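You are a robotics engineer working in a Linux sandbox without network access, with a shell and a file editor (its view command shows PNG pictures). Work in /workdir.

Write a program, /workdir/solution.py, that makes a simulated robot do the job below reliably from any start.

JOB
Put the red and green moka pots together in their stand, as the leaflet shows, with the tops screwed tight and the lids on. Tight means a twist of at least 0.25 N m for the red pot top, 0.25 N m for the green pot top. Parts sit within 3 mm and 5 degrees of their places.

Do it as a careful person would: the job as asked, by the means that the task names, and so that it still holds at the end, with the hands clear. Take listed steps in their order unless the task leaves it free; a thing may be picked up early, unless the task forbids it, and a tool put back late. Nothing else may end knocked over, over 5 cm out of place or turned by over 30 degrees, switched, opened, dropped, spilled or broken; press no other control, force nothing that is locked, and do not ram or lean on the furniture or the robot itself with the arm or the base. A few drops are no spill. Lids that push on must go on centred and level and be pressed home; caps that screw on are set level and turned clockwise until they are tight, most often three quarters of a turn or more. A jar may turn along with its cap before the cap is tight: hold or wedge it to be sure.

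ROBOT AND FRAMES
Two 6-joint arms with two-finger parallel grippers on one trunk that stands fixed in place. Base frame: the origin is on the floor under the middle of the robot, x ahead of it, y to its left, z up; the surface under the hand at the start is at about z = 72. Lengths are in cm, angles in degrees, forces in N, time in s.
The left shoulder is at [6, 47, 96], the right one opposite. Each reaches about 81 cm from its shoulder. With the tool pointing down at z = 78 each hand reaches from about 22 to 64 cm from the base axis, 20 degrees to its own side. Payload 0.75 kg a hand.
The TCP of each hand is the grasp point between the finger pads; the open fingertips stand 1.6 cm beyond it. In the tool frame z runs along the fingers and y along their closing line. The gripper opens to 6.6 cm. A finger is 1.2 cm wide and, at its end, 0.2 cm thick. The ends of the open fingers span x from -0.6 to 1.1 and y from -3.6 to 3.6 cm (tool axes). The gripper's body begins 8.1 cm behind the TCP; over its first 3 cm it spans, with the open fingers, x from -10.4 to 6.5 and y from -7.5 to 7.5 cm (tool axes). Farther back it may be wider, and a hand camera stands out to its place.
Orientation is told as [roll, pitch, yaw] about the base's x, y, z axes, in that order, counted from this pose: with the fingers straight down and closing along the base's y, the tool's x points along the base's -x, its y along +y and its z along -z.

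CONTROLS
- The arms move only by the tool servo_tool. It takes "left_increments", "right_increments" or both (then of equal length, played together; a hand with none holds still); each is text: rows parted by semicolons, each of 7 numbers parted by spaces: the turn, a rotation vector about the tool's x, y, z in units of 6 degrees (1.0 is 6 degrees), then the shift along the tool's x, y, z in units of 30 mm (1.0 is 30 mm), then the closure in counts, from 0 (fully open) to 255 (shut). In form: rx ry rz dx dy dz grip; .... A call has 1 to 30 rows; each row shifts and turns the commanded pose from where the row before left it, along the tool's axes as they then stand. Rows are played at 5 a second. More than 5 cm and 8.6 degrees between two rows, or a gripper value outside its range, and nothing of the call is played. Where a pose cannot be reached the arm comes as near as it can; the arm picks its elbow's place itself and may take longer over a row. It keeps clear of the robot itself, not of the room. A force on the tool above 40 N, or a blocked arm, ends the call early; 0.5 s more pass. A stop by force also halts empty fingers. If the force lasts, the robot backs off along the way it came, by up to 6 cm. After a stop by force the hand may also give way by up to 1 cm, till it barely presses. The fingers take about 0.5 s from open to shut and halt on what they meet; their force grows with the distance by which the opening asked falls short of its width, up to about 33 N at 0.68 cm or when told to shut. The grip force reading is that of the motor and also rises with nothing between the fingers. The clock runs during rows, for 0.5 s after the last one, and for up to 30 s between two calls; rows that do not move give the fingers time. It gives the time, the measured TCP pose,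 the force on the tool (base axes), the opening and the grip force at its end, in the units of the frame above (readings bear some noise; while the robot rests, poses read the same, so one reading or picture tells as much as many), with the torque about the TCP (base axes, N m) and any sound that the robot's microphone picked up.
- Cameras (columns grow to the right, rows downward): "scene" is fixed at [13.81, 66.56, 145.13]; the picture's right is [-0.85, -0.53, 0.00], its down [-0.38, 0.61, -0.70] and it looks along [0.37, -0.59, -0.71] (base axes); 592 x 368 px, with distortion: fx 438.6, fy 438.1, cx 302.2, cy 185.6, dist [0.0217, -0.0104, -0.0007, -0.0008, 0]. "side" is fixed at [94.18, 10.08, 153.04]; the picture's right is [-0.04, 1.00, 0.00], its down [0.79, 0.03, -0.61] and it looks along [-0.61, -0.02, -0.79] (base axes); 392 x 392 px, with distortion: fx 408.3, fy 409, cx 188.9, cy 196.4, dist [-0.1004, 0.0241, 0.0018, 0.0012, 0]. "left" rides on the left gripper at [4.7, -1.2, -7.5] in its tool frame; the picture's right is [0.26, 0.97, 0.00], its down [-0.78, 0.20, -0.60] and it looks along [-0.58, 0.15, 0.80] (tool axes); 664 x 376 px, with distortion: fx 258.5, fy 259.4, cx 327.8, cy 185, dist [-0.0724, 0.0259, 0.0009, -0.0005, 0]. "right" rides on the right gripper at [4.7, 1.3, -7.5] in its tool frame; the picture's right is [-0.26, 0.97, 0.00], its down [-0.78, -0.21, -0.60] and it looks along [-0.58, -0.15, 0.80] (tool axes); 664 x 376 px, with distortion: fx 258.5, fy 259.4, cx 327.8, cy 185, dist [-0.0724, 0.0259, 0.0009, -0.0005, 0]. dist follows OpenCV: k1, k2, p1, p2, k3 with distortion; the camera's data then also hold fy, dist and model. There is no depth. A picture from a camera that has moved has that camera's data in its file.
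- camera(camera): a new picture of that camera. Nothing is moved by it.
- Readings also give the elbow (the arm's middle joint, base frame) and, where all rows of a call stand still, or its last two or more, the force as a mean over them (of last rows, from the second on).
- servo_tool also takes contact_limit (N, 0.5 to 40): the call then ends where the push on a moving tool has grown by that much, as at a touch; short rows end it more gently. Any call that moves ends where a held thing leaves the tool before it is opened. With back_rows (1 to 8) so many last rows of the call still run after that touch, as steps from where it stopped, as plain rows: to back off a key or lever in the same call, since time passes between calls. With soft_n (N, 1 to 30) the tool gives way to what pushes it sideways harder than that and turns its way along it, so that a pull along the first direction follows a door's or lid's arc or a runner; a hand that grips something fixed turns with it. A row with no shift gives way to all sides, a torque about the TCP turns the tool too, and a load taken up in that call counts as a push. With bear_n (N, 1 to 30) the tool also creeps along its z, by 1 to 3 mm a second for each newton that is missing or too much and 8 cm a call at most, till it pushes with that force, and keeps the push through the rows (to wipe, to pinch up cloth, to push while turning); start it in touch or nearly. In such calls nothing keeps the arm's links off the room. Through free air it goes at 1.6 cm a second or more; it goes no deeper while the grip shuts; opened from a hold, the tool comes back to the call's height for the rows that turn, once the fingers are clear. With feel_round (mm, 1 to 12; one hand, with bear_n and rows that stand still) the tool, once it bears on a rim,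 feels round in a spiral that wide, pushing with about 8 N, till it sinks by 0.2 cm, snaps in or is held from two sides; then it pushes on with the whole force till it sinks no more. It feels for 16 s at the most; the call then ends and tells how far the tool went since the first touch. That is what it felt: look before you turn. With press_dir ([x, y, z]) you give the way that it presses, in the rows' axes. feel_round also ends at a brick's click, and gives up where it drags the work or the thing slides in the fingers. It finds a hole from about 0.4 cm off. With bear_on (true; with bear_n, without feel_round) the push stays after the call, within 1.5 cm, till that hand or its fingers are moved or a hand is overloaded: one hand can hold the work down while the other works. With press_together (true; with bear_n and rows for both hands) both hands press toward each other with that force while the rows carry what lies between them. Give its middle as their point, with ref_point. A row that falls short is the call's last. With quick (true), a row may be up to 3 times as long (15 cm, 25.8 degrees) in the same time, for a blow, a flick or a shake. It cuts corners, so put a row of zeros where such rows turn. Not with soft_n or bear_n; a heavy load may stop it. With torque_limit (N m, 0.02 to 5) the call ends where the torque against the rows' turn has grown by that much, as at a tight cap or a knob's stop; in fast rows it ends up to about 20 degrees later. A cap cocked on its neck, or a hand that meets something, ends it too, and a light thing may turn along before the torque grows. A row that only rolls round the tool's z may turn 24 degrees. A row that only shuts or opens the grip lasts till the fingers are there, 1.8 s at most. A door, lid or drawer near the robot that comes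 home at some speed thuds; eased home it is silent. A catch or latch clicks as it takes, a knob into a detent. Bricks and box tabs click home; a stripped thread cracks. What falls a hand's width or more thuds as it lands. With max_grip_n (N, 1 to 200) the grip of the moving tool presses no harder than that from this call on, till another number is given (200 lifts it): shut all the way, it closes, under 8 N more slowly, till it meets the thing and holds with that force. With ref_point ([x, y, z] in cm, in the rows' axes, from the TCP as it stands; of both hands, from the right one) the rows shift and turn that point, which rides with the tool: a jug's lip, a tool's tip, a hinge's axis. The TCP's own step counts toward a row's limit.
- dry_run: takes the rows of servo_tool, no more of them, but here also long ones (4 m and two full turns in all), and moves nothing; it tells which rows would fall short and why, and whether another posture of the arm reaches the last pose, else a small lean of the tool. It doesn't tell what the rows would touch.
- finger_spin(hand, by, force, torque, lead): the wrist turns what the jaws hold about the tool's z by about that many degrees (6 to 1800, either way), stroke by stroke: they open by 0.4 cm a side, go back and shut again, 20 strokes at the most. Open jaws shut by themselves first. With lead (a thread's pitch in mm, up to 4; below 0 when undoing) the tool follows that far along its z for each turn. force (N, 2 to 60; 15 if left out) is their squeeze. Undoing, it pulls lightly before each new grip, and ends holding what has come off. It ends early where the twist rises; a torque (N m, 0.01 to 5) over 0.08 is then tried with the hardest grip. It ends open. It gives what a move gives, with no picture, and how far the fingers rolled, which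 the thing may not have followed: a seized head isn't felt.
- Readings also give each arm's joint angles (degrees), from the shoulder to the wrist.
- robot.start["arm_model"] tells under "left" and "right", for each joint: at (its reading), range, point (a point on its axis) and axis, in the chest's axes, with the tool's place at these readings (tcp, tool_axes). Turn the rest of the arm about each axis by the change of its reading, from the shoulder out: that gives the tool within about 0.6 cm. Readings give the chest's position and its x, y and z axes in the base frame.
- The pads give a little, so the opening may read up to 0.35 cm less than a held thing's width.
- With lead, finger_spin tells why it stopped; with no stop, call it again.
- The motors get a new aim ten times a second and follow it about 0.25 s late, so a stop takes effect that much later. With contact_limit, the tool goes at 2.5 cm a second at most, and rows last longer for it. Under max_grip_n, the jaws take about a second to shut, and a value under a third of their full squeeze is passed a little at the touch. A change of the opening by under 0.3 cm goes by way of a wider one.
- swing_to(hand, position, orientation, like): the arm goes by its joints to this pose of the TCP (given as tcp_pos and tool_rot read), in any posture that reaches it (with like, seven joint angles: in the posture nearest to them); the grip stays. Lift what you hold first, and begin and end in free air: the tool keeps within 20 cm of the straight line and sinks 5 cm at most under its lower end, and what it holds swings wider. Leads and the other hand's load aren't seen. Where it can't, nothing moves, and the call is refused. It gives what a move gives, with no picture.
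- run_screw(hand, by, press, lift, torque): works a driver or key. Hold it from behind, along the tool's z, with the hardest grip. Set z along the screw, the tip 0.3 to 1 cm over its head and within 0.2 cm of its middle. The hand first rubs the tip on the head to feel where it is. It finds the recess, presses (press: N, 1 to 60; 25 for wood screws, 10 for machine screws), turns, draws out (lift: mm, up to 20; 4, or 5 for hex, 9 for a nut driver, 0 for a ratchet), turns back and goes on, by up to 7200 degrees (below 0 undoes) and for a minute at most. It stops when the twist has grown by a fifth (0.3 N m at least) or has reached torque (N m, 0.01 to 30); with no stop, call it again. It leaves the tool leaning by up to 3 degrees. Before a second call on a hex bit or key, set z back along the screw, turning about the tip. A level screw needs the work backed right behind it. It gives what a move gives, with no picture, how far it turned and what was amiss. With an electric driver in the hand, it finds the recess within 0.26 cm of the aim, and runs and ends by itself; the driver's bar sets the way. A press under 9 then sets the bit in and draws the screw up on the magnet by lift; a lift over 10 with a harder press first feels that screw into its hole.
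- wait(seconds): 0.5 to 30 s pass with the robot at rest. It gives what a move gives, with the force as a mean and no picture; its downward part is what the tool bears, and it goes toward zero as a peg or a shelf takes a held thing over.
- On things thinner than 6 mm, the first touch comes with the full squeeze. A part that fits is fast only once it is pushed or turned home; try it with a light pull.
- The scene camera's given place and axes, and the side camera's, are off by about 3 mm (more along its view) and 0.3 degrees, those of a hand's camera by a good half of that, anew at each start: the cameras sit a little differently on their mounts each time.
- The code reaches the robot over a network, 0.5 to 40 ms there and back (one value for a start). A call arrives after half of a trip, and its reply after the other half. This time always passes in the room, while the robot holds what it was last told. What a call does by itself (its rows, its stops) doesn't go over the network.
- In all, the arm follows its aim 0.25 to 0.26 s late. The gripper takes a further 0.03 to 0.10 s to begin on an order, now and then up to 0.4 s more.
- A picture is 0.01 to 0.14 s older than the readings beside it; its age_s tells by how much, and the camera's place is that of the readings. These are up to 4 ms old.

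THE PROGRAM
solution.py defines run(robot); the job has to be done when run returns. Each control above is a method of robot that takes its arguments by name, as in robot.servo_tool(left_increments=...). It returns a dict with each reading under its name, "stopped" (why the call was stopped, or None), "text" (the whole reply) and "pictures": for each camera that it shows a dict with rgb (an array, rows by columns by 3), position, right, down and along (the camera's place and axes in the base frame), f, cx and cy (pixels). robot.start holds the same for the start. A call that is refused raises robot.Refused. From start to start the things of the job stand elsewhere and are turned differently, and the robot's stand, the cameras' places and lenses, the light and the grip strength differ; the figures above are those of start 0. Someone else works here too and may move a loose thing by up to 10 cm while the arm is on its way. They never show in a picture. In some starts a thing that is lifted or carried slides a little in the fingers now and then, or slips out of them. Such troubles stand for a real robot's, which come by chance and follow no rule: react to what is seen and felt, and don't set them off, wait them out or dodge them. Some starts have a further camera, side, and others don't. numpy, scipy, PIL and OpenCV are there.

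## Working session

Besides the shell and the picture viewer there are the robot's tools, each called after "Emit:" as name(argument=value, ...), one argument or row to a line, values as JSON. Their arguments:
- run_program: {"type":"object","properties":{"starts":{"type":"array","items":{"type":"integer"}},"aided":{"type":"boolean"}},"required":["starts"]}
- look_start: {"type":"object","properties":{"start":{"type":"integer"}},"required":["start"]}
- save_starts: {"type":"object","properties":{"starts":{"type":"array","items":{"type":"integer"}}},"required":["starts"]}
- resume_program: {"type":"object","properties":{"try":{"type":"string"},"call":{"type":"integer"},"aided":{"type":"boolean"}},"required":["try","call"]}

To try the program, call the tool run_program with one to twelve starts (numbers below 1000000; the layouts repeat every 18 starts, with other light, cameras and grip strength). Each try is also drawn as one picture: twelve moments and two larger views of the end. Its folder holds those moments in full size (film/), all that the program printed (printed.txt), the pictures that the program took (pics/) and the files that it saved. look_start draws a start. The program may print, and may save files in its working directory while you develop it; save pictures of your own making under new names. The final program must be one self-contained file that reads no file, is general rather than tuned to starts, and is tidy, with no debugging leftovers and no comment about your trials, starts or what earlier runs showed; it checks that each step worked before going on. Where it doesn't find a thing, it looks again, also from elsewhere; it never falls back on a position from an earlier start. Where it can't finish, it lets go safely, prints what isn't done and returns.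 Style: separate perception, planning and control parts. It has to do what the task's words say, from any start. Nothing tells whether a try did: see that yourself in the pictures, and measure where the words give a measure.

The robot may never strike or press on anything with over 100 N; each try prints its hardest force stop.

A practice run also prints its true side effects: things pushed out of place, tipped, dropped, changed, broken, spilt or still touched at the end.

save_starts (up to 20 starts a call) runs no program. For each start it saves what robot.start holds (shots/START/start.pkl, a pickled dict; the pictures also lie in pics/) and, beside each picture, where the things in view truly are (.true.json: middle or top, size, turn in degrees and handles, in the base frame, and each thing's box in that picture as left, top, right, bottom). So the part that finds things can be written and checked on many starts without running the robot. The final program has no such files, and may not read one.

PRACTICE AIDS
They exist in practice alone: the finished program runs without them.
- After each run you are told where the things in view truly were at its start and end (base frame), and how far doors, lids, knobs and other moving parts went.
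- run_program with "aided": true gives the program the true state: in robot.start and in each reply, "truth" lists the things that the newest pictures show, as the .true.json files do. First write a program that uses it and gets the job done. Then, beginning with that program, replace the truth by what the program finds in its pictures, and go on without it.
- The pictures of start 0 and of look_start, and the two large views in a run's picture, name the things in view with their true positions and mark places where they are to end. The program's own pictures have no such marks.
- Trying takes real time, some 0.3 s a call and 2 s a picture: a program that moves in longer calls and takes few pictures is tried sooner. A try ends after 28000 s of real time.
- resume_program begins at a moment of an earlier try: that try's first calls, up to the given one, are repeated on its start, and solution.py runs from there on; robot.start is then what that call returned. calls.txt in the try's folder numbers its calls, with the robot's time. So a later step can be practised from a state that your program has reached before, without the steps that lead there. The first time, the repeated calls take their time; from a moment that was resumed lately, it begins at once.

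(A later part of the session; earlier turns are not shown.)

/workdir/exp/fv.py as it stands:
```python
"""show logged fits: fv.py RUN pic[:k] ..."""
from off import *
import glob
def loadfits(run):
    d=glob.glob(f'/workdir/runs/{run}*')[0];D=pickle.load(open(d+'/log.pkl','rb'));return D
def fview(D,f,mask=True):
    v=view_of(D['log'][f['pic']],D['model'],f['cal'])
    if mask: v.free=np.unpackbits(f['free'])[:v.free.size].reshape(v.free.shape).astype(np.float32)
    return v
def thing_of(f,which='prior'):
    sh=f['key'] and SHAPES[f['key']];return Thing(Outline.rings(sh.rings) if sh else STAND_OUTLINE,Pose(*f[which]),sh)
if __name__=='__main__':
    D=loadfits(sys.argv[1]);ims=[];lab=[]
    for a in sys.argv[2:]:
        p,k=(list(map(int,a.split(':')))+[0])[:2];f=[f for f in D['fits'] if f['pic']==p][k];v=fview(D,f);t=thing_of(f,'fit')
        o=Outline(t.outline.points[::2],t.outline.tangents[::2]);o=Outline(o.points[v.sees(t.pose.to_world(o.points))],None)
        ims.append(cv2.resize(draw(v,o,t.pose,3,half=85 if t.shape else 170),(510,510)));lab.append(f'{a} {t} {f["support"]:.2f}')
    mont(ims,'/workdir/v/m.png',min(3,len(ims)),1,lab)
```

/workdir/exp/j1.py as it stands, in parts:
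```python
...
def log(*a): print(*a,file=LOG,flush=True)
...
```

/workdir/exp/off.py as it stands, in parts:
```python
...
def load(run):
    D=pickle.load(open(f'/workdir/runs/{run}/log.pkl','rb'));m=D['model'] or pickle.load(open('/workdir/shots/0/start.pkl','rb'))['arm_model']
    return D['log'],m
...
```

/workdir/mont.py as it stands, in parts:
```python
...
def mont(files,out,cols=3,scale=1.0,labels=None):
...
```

```bash
cd /workdir; f=runs/021_start0/log.txt; awk '/^drag/{p=1} /pick large boiler/{p=0} p' $f | cut -c1-200;  awk '/pick large top/{p=1} p' $f | grep -v "settle\|grasp\|  rise" | cut -c1-220 | sed -n 10,40p
```

```text
drag [-3.5  0.   0. ]
  [22 #49] drag_stand/check_stand stand [44.64  9.48 73.17] d [0.01 0.07 0.01] tilt [0. 0.] sup 0.86 seen 0.51  | true [44.9  9.1 73.2] off [-0.26  0.38 -0.03] t0 y-90.0
  settle True 2 [-0.09  0.06 -1.6 ] [-0.01 -0.02  0.06]
  sink left 0.03 5 [0.06 0.02] p [44.47 19.24 76.54] F [2.5, -1.3, 3.8] M [0.11, 0.13, 0.01] w 2.9 0.1
  grip (0.0, 20) p [44.47 19.22 76.48] F [2.6, -1.9, 6.5] M [0.25, 0.16, -0.09] w 1.36 20.9 
  grip (2.93,) p [41.28 19.53 76.58] F [0.5, -0.7, -0.3] M [0.04, 0.01, 0.01] w 2.98 0.2 
  rise 3 [0.05 0.07 0.94] 
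  [23 #67] drag_stand/check_stand stand [41.44  9.72 73.18] d [0.26 0.25 0.01] tilt [0.1 0.1] sup 0.84 seen 0.51  | true [41.7  9.3 73.2] off [-0.26  0.42 -0.02] t0 y-89.0
== step at call 67 t 121 real 135
  [67 #588] put_in_place/check_stand stand [41.42  9.64 73.17] d [-0.08 -0.03  0.01] tilt [ 0. -0.] sup 0.87 seen 0.19  | true [41.7  9.3 73.2] off [-0.28  0.34 -0.03] t0 y-89.0
  grip (6.6,) p [41.5  15.9  86.69] F [-0.1, -1.9, -1.3] M [-0.2, -0.06, 0.03] w 6.6 0.1 
  [68 #598] put_in_place/let_go large top [41.39 15.67 80.07] d [-0.09 -0.01  0.05] tilt [0.4 0.5] sup 0.81 seen 1.00  | true [41.6 15.4 80. ] off [-0.24  0.31  0.07] t0 y143.0
== step at call 598 t 602 real 722
  [69 #600] turn_top/grip_top large top [41.34 15.73 80.07] d [-0.1  -0.02  0.05] tilt [0.4 0. ] sup 0.83 seen 1.00  | true [41.6 15.4 80. ] off [-0.29  0.36  0.07] t0 y143.0
  sink left 0.07 12 [-0.01 -0.02] p [41.39 15.75 86.73] F [3.2, -2.7, 3.7] M [0.07, 0.18, 0.04] w 6.6 0.0
  grip (0.0, 200) p [41.37 15.73 86.72] F [1.8, -2.8, 9.3] M [0.1, 0.35, -0.01] w 6.08 32.5 
  roll 331 did 330 {'bear_n': 8, 'torque_limit': 0.12} # 617 p [41.51 15.6  86.35] F [-3.6, 2.0, 9.9] M [-0.24, -0.09, 0.05] w 6.1 32.6 tilt 0.7 
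  grip (6.6,) p [41.54 15.63 86.36] F [-1.7, 2.7, -1.0] M [-0.19, -0.12, 0.01] w 6.59 0.1 
  [70 #632] turn_top/grip_top large top [41.57 15.65 79.8 ] d [ 0.18 -0.08 -0.26] tilt [0.1 0.2] sup 0.88 seen 0.97  | true [41.8 15.3 79.8] off [-0.25  0.32  0.  ] t0 y172.0
  sink left 0.05 7 [-0.07 -0.03] p [41.66 15.7  86.45] F [2.6, -2.1, 4.4] M [0.21, 0.13, -0.04] w 6.59 0.0
  grip (0.0, 200) p [41.68 15.68 86.42] F [2.0, -2.5, 7.2] M [0.36, 0.15, -0.02] w 6.07 32.8 
  roll 216 did 215 {'bear_n': 8, 'torque_limit': 0.12} # 645 p [41.58 15.59 86.21] F [0.0, -0.3, 10.9] M [0.2, 0.04, 0.21] w 6.07 32.8 tilt 0.3 
  grip (6.6,) p [41.65 15.55 86.18] F [6.1, -4.6, 1.2] M [0.09, 0.19, 0.01] w 6.61 0.1 
  [71 #660] turn_top/grip_top large top [41.57 15.57 79.62] d [-0.01 -0.11 -0.18] tilt [-0.1  0.3] sup 0.87 seen 1.00  | true [41.9 15.3 79.6] off [-0.3   0.26  0.02] t0 y-43.0
  sink left 0.07 6 [-0.04  0.04] p [41.62 15.57 86.29] F [2.7, -1.5, 3.3] M [0.18, 0.1, -0.04] w 6.61 0.0
  grip (0.0, 200) p [41.54 15.62 86.16] F [2.7, -1.8, 7.2] M [0.12, 0.25, -0.03] w 6.01 32.9 
  roll 329 did 23 {'bear_n': 8, 'torque_limit': 0.12} # 670 p [41.54 15.51 86.14] F [5.5, -4.2, 4.2] M [0.15, 0.15, -0.17] w 6.02 32.3 tilt 0.2 stopped in row 3 (left hand): the torque grew by the amount asked; the comma
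  roll 60 did 31 {'pause': 10, 'bear_n': 20, 'torque_limit': 0.5} # 671 p [41.17 14.26 83.4 ] F [2.4, -2.4, 4.9] M [0.13, 0.15, -0.02] w 5.44 30.1 tilt 1.9 stopped in row 24 (left hand): the torque grew by the amount ask
  grip (6.6,) p [41.17 14.31 83.41] F [-5.3, 4.0, -0.6] M [-0.2, -0.12, 0.01] w 6.62 0.1 
!! SETBACK the large top isn't tight yet | lost None
== step at call 685 t 711 real 853
  [72 #687] turn_top/grip_top large top [41.67 15.56 79.62] d [ 0.11 -0.05  0.  ] tilt [0.4 0.3] sup 0.81 seen 1.00  | true [41.9 15.2 79.6] off [-0.27  0.36  0.02] t0 y-85.0
  sink left 0.02 9 [-0.06 -0.01] p [41.79 15.61 86.24] F [1.9, -1.7, 3.3] M [0.19, 0.11, -0.06] w 6.62 0.0
  grip (0.0, 200) p [41.78 15.56 86.21] F [4.5, -4.1, 10.4] M [0.28, 0.02, -0.01] w 6.07 32.9 
  roll 306 did 3 {'bear_n': 8, 'torque_limit': 0.12} # 699 p [41.7  15.47 86.25] F [4.8, -5.6, 4.9] M [0.17, 0.25, -0.28] w 6.07 33.1 tilt 0.2 stopped in row 2 (left hand): the torque grew by the amount asked; the comman
  roll 60 did 17 {'pause': 10, 'bear_n': 20, 'torque_limit': 0.5} # 700 p [41.59 14.23 83.4 ] F [3.1, -3.1, 5.2] M [0.21, 0.12, -0.01] w 5.41 30.7 tilt 2.3 stopped in row 18 (left hand): the torque grew by the amount ask
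  grip (6.6,) p [41.59 14.28 83.4 ] F [-3.6, 3.2, -1.1] M [-0.16, -0.1, 0.03] w 6.61 0.1 
!! SETBACK the large top isn't tight yet | lost None
== step at call 714 t 739 real 881
  [73 #716] turn_top/grip_top large top [41.81 15.67 79.6 ] d [ 0.09  0.06 -0.02] tilt [0.2 0.1] sup 0.83 seen 1.00  | true [42.1 15.3 79.6] off [-0.33  0.36  0.  ] t0 y-96.0
```

```bash
cd /workdir; cat > exp/pv.py <<'E'
"""show logged pictures: pv.py RUN ids"""
from fv import *
D=loadfits(sys.argv[1]);ids=list(map(int,sys.argv[2:]))
mont([D['log'][i]['pic']['rgb'][:,:,::-1].copy() for i in ids],'/workdir/v/m.png',2,1,ids)
E
cd exp; python3 pv.py 021_start34 31 32 33 34; python3 - <<'E'
import pickle
D=pickle.load(open('/workdir/runs/021_start34/log.pkl','rb'))
for i in range(20,40): print(i,D['log'][i]['n'],{k:v for k,v in D['log'][i]['truth']['large filled funnel'].items() if k not in('name','box')})
E
sed -n 168,174p ../runs/021_start34/trace.txt | cut -c1-260
```

```text
20 44 {'centre': [53.8, 20.1, 75.9], 'size': [4.8, 4.8, 5.3], 'yaw': 148.0, 'tilt': 0, 'foot_top_z': [73.2, 78.5]}
21 46 {'centre': [53.8, 20.1, 75.9], 'size': [4.8, 4.8, 5.3], 'yaw': 148.0, 'tilt': 0, 'foot_top_z': [73.2, 78.5]}
22 49 {'centre': [53.8, 20.1, 75.9], 'size': [4.8, 4.8, 5.3], 'yaw': 148.0, 'tilt': 0, 'foot_top_z': [73.2, 78.5]}
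23 63 {'centre': [53.8, 20.1, 75.9], 'size': [4.8, 4.8, 5.3], 'yaw': 148.0, 'tilt': 0, 'foot_top_z': [73.2, 78.5]}
24 68 {'centre': [53.8, 20.1, 75.9], 'size': [4.8, 4.8, 5.3], 'yaw': 148.0, 'tilt': 0, 'foot_top_z': [73.2, 78.5]}
25 95 {'centre': [53.8, 20.1, 75.9], 'size': [4.8, 4.8, 5.3], 'yaw': 148.0, 'tilt': 0, 'foot_top_z': [73.2, 78.5]}
26 107 {'centre': [53.8, 20.1, 75.9], 'size': [4.8, 4.8, 5.3], 'yaw': 148.0, 'tilt': 0, 'foot_top_z': [73.2, 78.5]}
27 109 {'centre': [53.8, 20.1, 75.9], 'size': [4.8, 4.8, 5.3], 'yaw': 148.0, 'tilt': 0, 'foot_top_z': [73.2, 78.5]}
28 122 {'centre': [53.8, 20.1, 75.9], 'size': [4.8, 4.8, 5.3], 'yaw': 148.0, 'tilt': 0, 'foot_top_z': [73.2, 78.5]}
29 128 {'centre': [53.8, 20.1, 75.9], 'size': [4.8, 4.8, 5.3], 'yaw': 148.0, 'tilt': 0, 'foot_top_z': [73.2, 78.5]}
30 158 {'centre': [53.8, 20.1, 75.9], 'size': [4.8, 4.8, 5.3], 'yaw': 148.0, 'tilt': 0, 'foot_top_z': [73.2, 78.5]}
31 170 {'centre': [53.8, 20.1, 75.9], 'size': [4.8, 4.8, 5.3], 'yaw': 148.0, 'tilt': 0, 'foot_top_z': [73.2, 78.5]}
32 172 {'centre': [48.8, 24.5, 75.9], 'size': [4.8, 4.8, 5.3], 'yaw': 89.0, 'tilt': 180, 'foot_top_z': [73.2, 78.5]}
33 174 {'centre': [48.8, 24.5, 75.9], 'size': [4.8, 4.8, 5.3], 'yaw': 89.0, 'tilt': 180, 'foot_top_z': [73.2, 78.5]}
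34 176 {'centre': [48.8, 24.5, 75.9], 'size': [4.8, 4.8, 5.3], 'yaw': 89.0, 'tilt': 180, 'foot_top_z': [73.2, 78.5]}
35 178 {'centre': [48.8, 24.5, 75.9], 'size': [4.8, 4.8, 5.3], 'yaw': 89.0, 'tilt': 180, 'foot_top_z': [73.2, 78.5]}
36 180 {'centre': [48.8, 24.5, 75.9], 'size': [4.8, 4.8, 5.3], 'yaw': 89.0, 'tilt': 180, 'foot_top_z': [73.2, 78.5]}
37 182 {'centre': [48.8, 24.5, 75.9], 'size': [4.8, 4.8, 5.3], 'yaw': 89.0, 'tilt': 180, 'foot_top_z': [73.2, 78.5]}
38 184 {'centre': [48.8, 24.5, 75.9], 'size': [4.8, 4.8, 5.3], 'yaw': 89.0, 'tilt': 180, 'foot_top_z': [73.2, 78.5]}
39 186 {'centre': [48.8, 24.5, 75.9], 'size': [4.8, 4.8, 5.3], 'yaw': 89.0, 'tilt': 180, 'foot_top_z': [73.2, 78.5]}
228 servo_tool right rows 12 {} p [27.97, 5.81, 95.13] rot [1.9, 13.0, -44.2] F [6.1, 10.4, -1.1] M [0.03, -0.05, -0.01] w 6.6 0.1 []
230 servo_tool right rows 14 {} p [17.87, 1.03, 92.22] rot [-14.8, 13.5, 16.6] F [4.5, 16.7, -1.2] M [0.22, -0.01, -0.04] w 6.6 0.1 []
232 servo_tool right rows 12 {} p [22.23, -1.81, 97.59] rot [-11.2, 19.8, 71.8] F [4.7, 18.0, 2.0] M [0.07, 0.04, 0.02] w 6.6 0.1 []
234 servo_tool right rows 7 {} p [22.66, 3.26, 96.46] rot [-2.1, 4.8, 75.4] F [5.5, 18.9, 3.3] M [-0.21, 0.0, -0.02] w 6.6 0.0 []
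236 servo_tool right rows 10 {} p [34.46, 7.53, 90.16] rot [11.7, -13.3, 53.1] F [1.5, 2.6, 3.7] M [-0.21, 0.06, 0.07] w 6.6 0.0 []
238 servo_tool right rows 14 {} p [24.89, 0.87, 91.27] rot [13.6, 5.6, 120.9] F [3.3, 7.4, -2.6] M [0.27, -0.06, -0.07] w 6.6 0.1 []
240 servo_tool right rows 15 {} p [28.0, 1.84, 96.66] rot [11.2, 11.3, -168.8] F [6.2, 19.2, 2.3] M [-0.17, 0.1, -0.1] w 6.6 0.0 []
```

View /workdir/v/m.png

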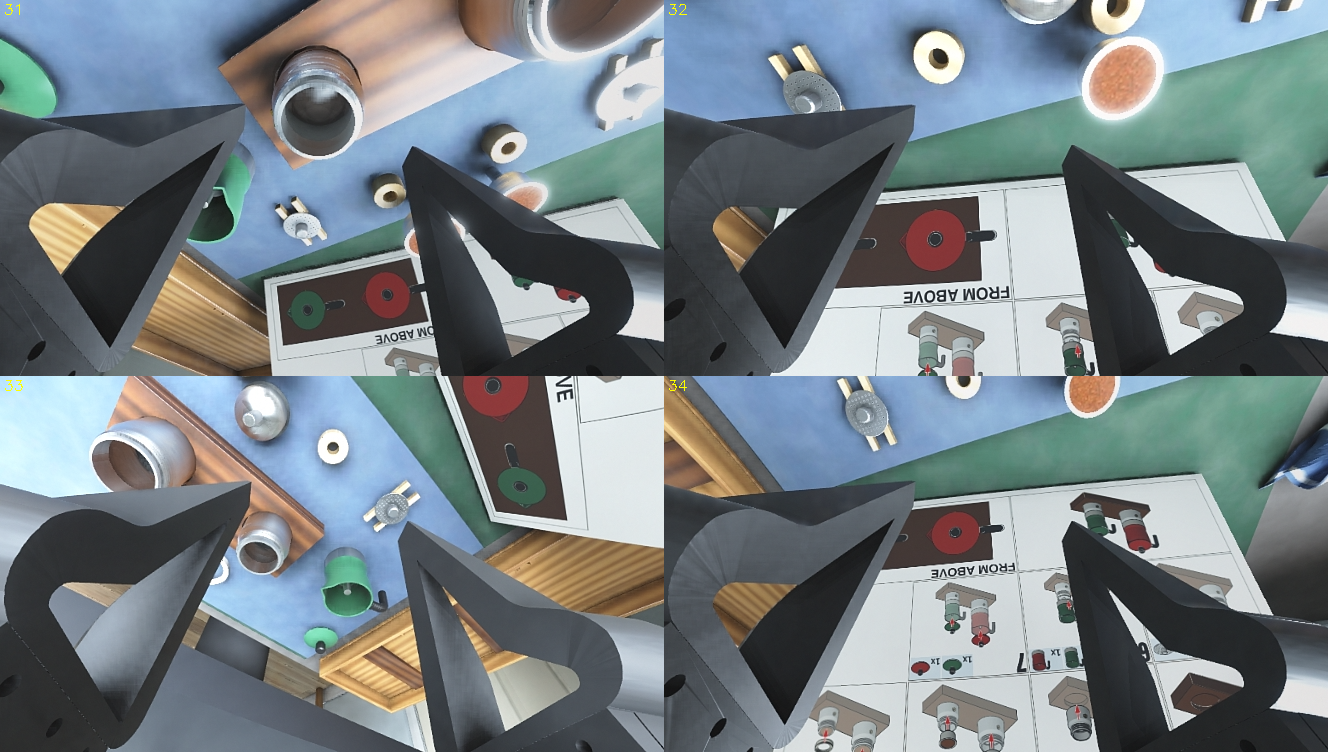

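```bash
cd /workdir && wc -l src/*.py && cat src/y_job.py
```

```text
   63 src/a2_things.py
  178 src/a_geometry.py
  212 src/b_view.py
  171 src/c_calib.py
  236 src/d_detect.py
  360 src/p_plan.py
  203 src/x_arm.py
  386 src/y_job.py
 1809 total
# ======================================================================================
# Control: the job
# ======================================================================================

MOST_SETBACKS = 6  # in one step
DROP_HEIGHT = 0.8  # a funnel is let go this far over its seat, where the fingers still clear the boiler


class Setback(Exception):
    """A step didn't work. `lost` is the thing that has to be looked for, if there is one."""

    def __init__(self, text, lost=None):
        super().__init__(text)
        self.lost = lost


class Impasse(Exception):
    """The job can't be finished."""


class Job:
    def __init__(self, robot):
        self.readings = dict(robot.start)
        self.arms = {side: Arm(robot, self.readings, side) for side in ("left", "right")}
        self.arm = self.arms["right"]  # the one that is out over the board
        self.bench = self.planner = self.hold = self.stand_home = None
        self.drags, self.tight = 0, set()

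    # ---------------------------------------------------------------------------- moving

    def hand_and_load(self):
        """Points round the hand and what it holds, in the tool frame, and the things that it holds."""
        points = hand_points(self.arm.opening)
        if self.hold is None:
            return points, []
        return np.vstack([points, self.hold.grasp.to_world(hull_points(self.hold.part.shape))]), [self.hold.part]

    def expect_free(self, stopped):
        if stopped:
            raise Setback(f"the {self.arm.side} arm was stopped: {stopped}")

    def travel(self, goal):
        arm = self.arm
        if self.planner is None:
            poses = arm.chain.line(arm.pose, goal, 4.0)
        else:
            poses = self.planner.route(arm.side, arm.pose, goal, *self.hand_and_load())
        self.expect_free(arm.follow(poses, rest=1))

    def park(self):
        self.travel(parking_pose(self.arm.chain))

    def use(self, side):
        if side != self.arm.side:
            self.park()
            self.arm = self.arms[side]
        return self.arm

    def look_from(self, pose):
        if self.planner is not None:
            pose = self.arm.chain.drawn_in(self.planner.raised(pose, *self.hand_and_load()), 1.0)
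        self.travel(pose)
        return self.arm.look()

    # --------------------------------------------------------------------------- finding

    def look_over_board(self, middle):
        views = []
        for side in sorted(self.arms, key=lambda side: side != self.arm.side):
            views += [self.look_from(pose) for pose in survey_poses(self.use(side).chain, middle)]
        return views

    def first_survey(self):
        """Calibrates the arms and finds the board, the stand and the parts."""
        glimpse = glimpse_board([self.arms[name].view(picture) if name in self.arms else View(picture)
                                 for name, picture in self.readings["pictures"].items()])
        middle = np.array([45.0, 0.0, BOARD_HEIGHT]) if glimpse is None else glimpse.point
        calibrations = {side: arm.calibration for side, arm in self.arms.items()}
        self.use("left")
        views = []
        for shift in SURVEY_SHIFTS:
            views += self.look_over_board(middle + shift)
            information = calibrate(views, calibrations)
            board = find_board(views)
            stand = board and find_stand(views, board.pose)
            if stand is None:
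                continue
            board.pose.point[2], middle = stand.pose.point[2], board.pose.point
            parts = find_parts(views, board.pose, list(SHAPES.values()))
            if len(parts) == len(SHAPES):
                refine(views, calibrations, information, [stand, *parts.values()])
                board.pose.point[2] = stand.pose.point[2]
                self.bench, self.stand_home = Bench(board, stand, parts), stand.pose.point
                self.planner = Planner({side: arm.chain for side, arm in self.arms.items()}, self.bench)
                return
        raise Impasse("not all the things were found")

    def locate(self, thing, views, near=None):
        """Updates the place of a thing from the views. Tells whether it showed in them."""
        bench = self.bench
        if thing is bench.stand:
            found = find_stand(views, bench.board.pose)
            if found:
                bench.move_stand(upright(at_height(found.pose.point, bench.floor), found.pose.yaw))
        else:
            others = [part for part in bench.parts.values() if part is not thing]
            found = find_parts(views, bench.board.pose, [thing.shape], others, RESTING_HEIGHTS, near).get(thing.shape)
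            seated = Thing(thing.outline, upright(bench.seat(thing.shape), thing.pose.yaw), thing.shape)
            found = found or (seated if thing is bench.loose()[0] and shows(views, seated) else None)
            if found:
                thing.pose = found.pose
        return found is not None

    def search(self, thing):
        """Looks for a thing that isn't where it was: nearby first, then all over the board."""
        point = at_height(thing.pose.point, self.bench.floor)
        views = [self.look_from(pose) for pose in nearby_poses(self.arm.chain, self.arm.pose, point)]
        if self.hold:
            for view in views:
                view.hide((view.tool @ self.hold.grasp).to_world(hull_points(self.hold.part.shape)))
        if self.locate(thing, views, point):
            return
        if self.hold:
            raise Impasse("the stand can't be found")
        for shift in SURVEY_SHIFTS:
            if self.locate(thing, self.look_over_board(self.bench.board.pose.point + shift)):
                return
        raise Impasse(f"the {thing} can't be found")

    def check_stand(self, view):
        stand = self.bench.stand
        for shape in self.bench.placed:
            view.hide(self.bench.parts[shape].pose.to_world(hull_points(shape)))
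        pose = measure(view, stand)
        if pose is None:
            raise Setback("the stand isn't where it was", stand)
        shift = norm((pose.point - stand.pose.point)[:2])
        stand.pose = upright(at_height(pose.point, self.bench.floor), pose.yaw)
        return shift

    def check_stack(self, view, size):
        base = self.bench.base(size)
        if base is self.bench.stand:
            self.check_stand(view)
            return
        pose = measure(view, base)
        if pose is None:
            raise Setback(f"the {base} isn't where it was", self.bench.stand)
        self.bench.align_stack(size, pose.to_world([0, 0, base.shape.rings[0][1]]))

    def check_hold(self, view):
        """Measures how the part sits in the hand, and leaves it out of the view."""
        part = self.hold.part
        part.pose = view.tool @ self.hold.grasp
        pose = measure(view, part, span=0.6, rise=0.3, tilt=0.03)
        if pose is None:
            raise Setback(f"the {part} isn't in the hand as it was", part)
        part.pose, self.hold.grasp = pose, view.tool.inverse @ pose
        view.hide(pose.to_world(hull_points(part.shape)))

    # ------------------------------------------------------------------ picking and placing

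    def close_on(self, goal, depth, width, squeeze, thing):
        """Lowers the open fingers `depth` deep beside a thing, to `goal`, and grips it."""
        arm = self.arm
        room = np.clip((arm.opening - width) / 4, 0.1, 0.2)
        self.expect_free(arm.move(goal.shifted(UP * (depth + 0.9)), 0.7, fine=True))
        arm.settle(goal, FINGERTIP, within=0.7 * room)
        if arm.sink(goal, FINGERTIP, within=room, step=0.4) > 0.35:
            arm.rise(depth)
            raise Setback(f"the fingers met something on their way to the {thing}")
        arm.set_opening(0.0, squeeze)
        if abs(arm.opening - width) > 0.45:
            self.open_and_rise(width, depth)
            raise Setback(f"the fingers missed the {thing}", thing)

    def open_and_rise(self, width, depth):
        self.hold = None
        self.arm.relax()
        self.arm.set_opening(open_width(width))
        self.arm.rise(depth + 0.3, FINGERTIP)

    def pick(self, part):
        shape, move = part.shape, self.planner.move(part)
        if move is None:
            raise Impasse(f"no hand can bring the {part} to its place")
        arm = self.use(move.side)
        arm.aim_opening(open_width(shape.held_width))
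        self.travel(hand_pose(shape, part.pose.point + UP * look_height(shape), move.pick_yaw, move.lean))
        pose = measure(arm.look(), part, tilt=0.02)
        if pose is None:
            raise Setback(f"the {part} isn't where it was", part)
        part.pose = pose
        if self.bench.settle(part):
            return
        foot = pose.to_world([0, 0, shape.held_height]) - UP * shape.held_height
        self.close_on(hand_pose(shape, foot, move.pick_yaw, move.lean), shape.overlap, shape.held_width,
                      shape.squeeze, part)
        self.hold = Hold(part, move, arm.pose.inverse @ pose)
        self.hold.view = arm.look()
        self.check_hold(self.hold.view)
        self.expect_free(arm.rise(HOLDER_HEIGHT + 0.2 if shape.kind == "funnel" else 0.7, self.hold.grasp.point))

    def put(self):
        destination = self.planner.destination(self.hold)
        if destination is None:
            raise Impasse(f"there is no room to set the {self.hold.part} down")
        spot, yaw = destination
        if spot is None:
            self.put_in_place(yaw)
        else:
            self.put_aside(spot, yaw)

    def lower(self, foot, yaw, entry, depth):
        """Lowers the held part toward `foot` and `depth` beyond. Returns how high over it it ends."""
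        hold = self.hold
        goal = hold.hand_pose(foot, yaw)
        tip = hold.grasp.to_world([0, 0, max(0.0, hold.part.shape.overlap < 1 and hold.part.shape.held_height)])
        self.travel(goal.shifted(UP * (entry + 1.1)))
        self.arm.settle(goal, tip)
        return self.arm.sink(goal.shifted(-UP * depth), tip) - depth

    def let_go(self):
        """Lets go of the held part and returns where it then lies, or None."""
        part, arm = self.hold.part, self.arm
        self.open_and_rise(part.shape.held_width, part.shape.overlap)
        self.expect_free(arm.move(arm.pose.shifted(UP * 2.5), 1.0, fine=True, rest=1))
        pose = measure(arm.look(), part, rise=0.3, tilt=0.05)
        if pose is None:
            raise Setback(f"the {part} didn't stay where it was put", part)
        part.pose = pose

    def put_aside(self, spot, yaw):
        hold = self.hold
        self.check_hold(self.look_from(hold.hand_pose(spot + UP * 3.0, yaw)))
        self.lower(spot, yaw, 0.3, 0.6)
        hold.part.pose = self.arm.pose @ hold.grasp
        self.let_go()

    def put_in_place(self, yaw):
        hold, arm, bench = self.hold, self.arm, self.bench
        part, shape, base = hold.part, hold.part.shape, bench.base(hold.part.shape.size)
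        points, load = self.hand_and_load()
        above = self.planner.raised(hold.hand_pose(bench.seat(shape), yaw), points, load)
        target = base.pose.to_world(base.outline.points)
        self.travel(self.planner.peek_pose(arm.side, above, points, hold.view, target, load))
        view = arm.look()
        self.check_hold(view)
        self.check_stack(view, shape.size)
        drop = DROP_HEIGHT * (shape.kind == "funnel")
        gap = self.lower(bench.seat(shape) + UP * drop, yaw, shape.entry - drop, 0.0 if drop else 0.6)
        view = arm.look()
        part.pose = view.tool @ hold.grasp
        view.hide(part.pose.to_world(hull_points(shape)))
        if self.check_stand(view) > 0.6 or gap > 0.6:
            arm.rise(shape.entry, hold.grasp.point)
            raise Setback(f"the {part} didn't go in")
        part.pose = part.pose.shifted(-UP * drop)
        self.let_go()
        if not bench.settle(part):
            raise Setback(f"the {part} doesn't sit right")

    def drag_stand(self, shift):
        """Slides the stand by a pinch on the wall of an empty pocket."""
        stand, grip = self.bench.stand, self.planner.stand_grip(shift)
        if grip is None:
            self.drags += 1
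            return
        side, goal, width = grip
        local = stand.pose.inverse @ goal
        arm = self.use(side)
        arm.aim_opening(open_width(width))
        self.travel(goal.shifted(UP * 7.0))
        self.check_stand(arm.look())
        self.close_on(stand.pose @ local, 0.7, width, 20, stand)
        self.drags += 1
        start = arm.pose
        for share in (0.5, 1.0):
            self.expect_free(arm.move(start.shifted(shift * share), 0.5, fine=True))
        self.bench.move_stand(stand.pose.shifted(at_height(arm.pose.point - start.point, 0.0)))
        self.open_and_rise(width, 0.7)
        self.check_stand(self.look_from(arm.pose.shifted(UP * 6.0)))

    # -------------------------------------------------------------------------- screwing

    def grip_top(self, top):
        arm, shape = self.arm, top.shape
        self.release_top(top)
        arm.aim_opening(OPEN_WIDTH)
        self.travel(self.planner.screwing_grip(arm.side, top).shifted(UP * look_height(shape)))
        view = arm.look()
        pose = measure(view, top, rise=0.3, tilt=0.02)
        if pose is None:
            raise Setback(f"the {top} isn't where it was", self.bench.stand)
        top.pose = pose
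        self.bench.align_stack(shape.size, pose.to_world([0, 0, shape.height]))
        self.close_on(self.planner.screwing_grip(arm.side, top), shape.overlap, shape.held_width, 200, top)

    def release_top(self, top):
        if self.arm.closure == 255:
            depth = top.pose.point[2] + top.shape.height - self.arm.pose.to_world(FINGERTIP)[2]
            self.open_and_rise(top.shape.held_width, depth)

    def turn_top(self, top, angle, least, speed, **options):
        """Turns a top clockwise in strokes of at least `least`. Returns why it stopped early, if it did."""
        arm = self.arm
        while angle > rad(4):
            if arm.closure < 255 or arm.roll_room < min(angle, least):
                self.grip_top(top)
            room = arm.roll_room
            stopped = arm.roll(min(angle, room), speed, **options)
            turned = room - arm.roll_room
            top.pose, angle = top.pose.turned(-UP * turned, top.pose.point), angle - turned
            if stopped:
                return stopped
        return None

    def screw(self, top):
        arm = self.use(self.planner.screwing_side(top.pose.point)[0])
        self.turn_top(top, rad(1080), rad(20), rad(12), bear_n=8, torque_limit=0.12)
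        self.turn_top(top, rad(60), rad(60), rad(3), pause=10, bear_n=20, torque_limit=0.5)
        twist = arm.read("moment")[2]
        if twist < 0.4:
            self.release_top(top)
            raise Setback(f"the {top} isn't tight yet")
        astray = (top.pose.yaw - self.bench.stand.pose.yaw - np.pi + rad(15)) % (2 * np.pi) - rad(15)
        self.turn_top(top, astray, rad(20), rad(12))
        self.release_top(top)
        self.expect_free(arm.move(arm.pose.shifted(UP * 2.5), 1.0, fine=True, rest=1))
        pose = measure(arm.look(), top, rise=0.3, tilt=0.05)
        if pose is None:
            raise Setback(f"the {top} isn't where it was", self.bench.stand)
        top.pose = pose
        self.bench.align_stack(top.shape.size, pose.to_world([0, 0, top.shape.height]))
        self.tight.add(top.shape)

    # ----------------------------------------------------------------------- the whole job

    def step(self):
        """Does the next thing that has to be done. Returns False when nothing is left."""
        bench = self.bench
        tops = [bench.parts[shape] for shape in bench.placed - self.tight if shape.kind == "top"]
        if self.hold:
            self.put()
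        elif tops:
            self.screw(tops[0])
        elif not bench.placed and self.drags < 2 and (shift := self.planner.stand_shift(self.stand_home)).any():
            self.drag_stand(shift)
        elif bench.loose():
            self.pick(bench.loose()[0])
        else:
            return False
        return True

    def recover(self, setback):
        if self.hold and setback.lost is self.hold.part:
            self.open_and_rise(self.hold.part.shape.held_width, self.hold.part.shape.overlap)
        if setback.lost:
            self.search(setback.lost)

    def work(self):
        setbacks, pending = collections.Counter(), None
        while True:
            try:
                if pending:
                    self.recover(pending)
                    pending = None
                if not self.step():
                    return
            except Setback as setback:
                print(f"Setback: {setback}")
                progress, pending = len(self.bench.placed) + len(self.tight), setback
                setbacks[progress] += 1
                if setbacks[progress] > MOST_SETBACKS:
                    raise Impasse(str(setback)) from setback


def run(robot):
    job = Job(robot)
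    try:
        job.first_survey()
        job.work()
        print("Both pots are put together.")
    except (Impasse, Setback, robot.Refused) as error:
        print(f"Not finished: {error}")
    job.park()
```

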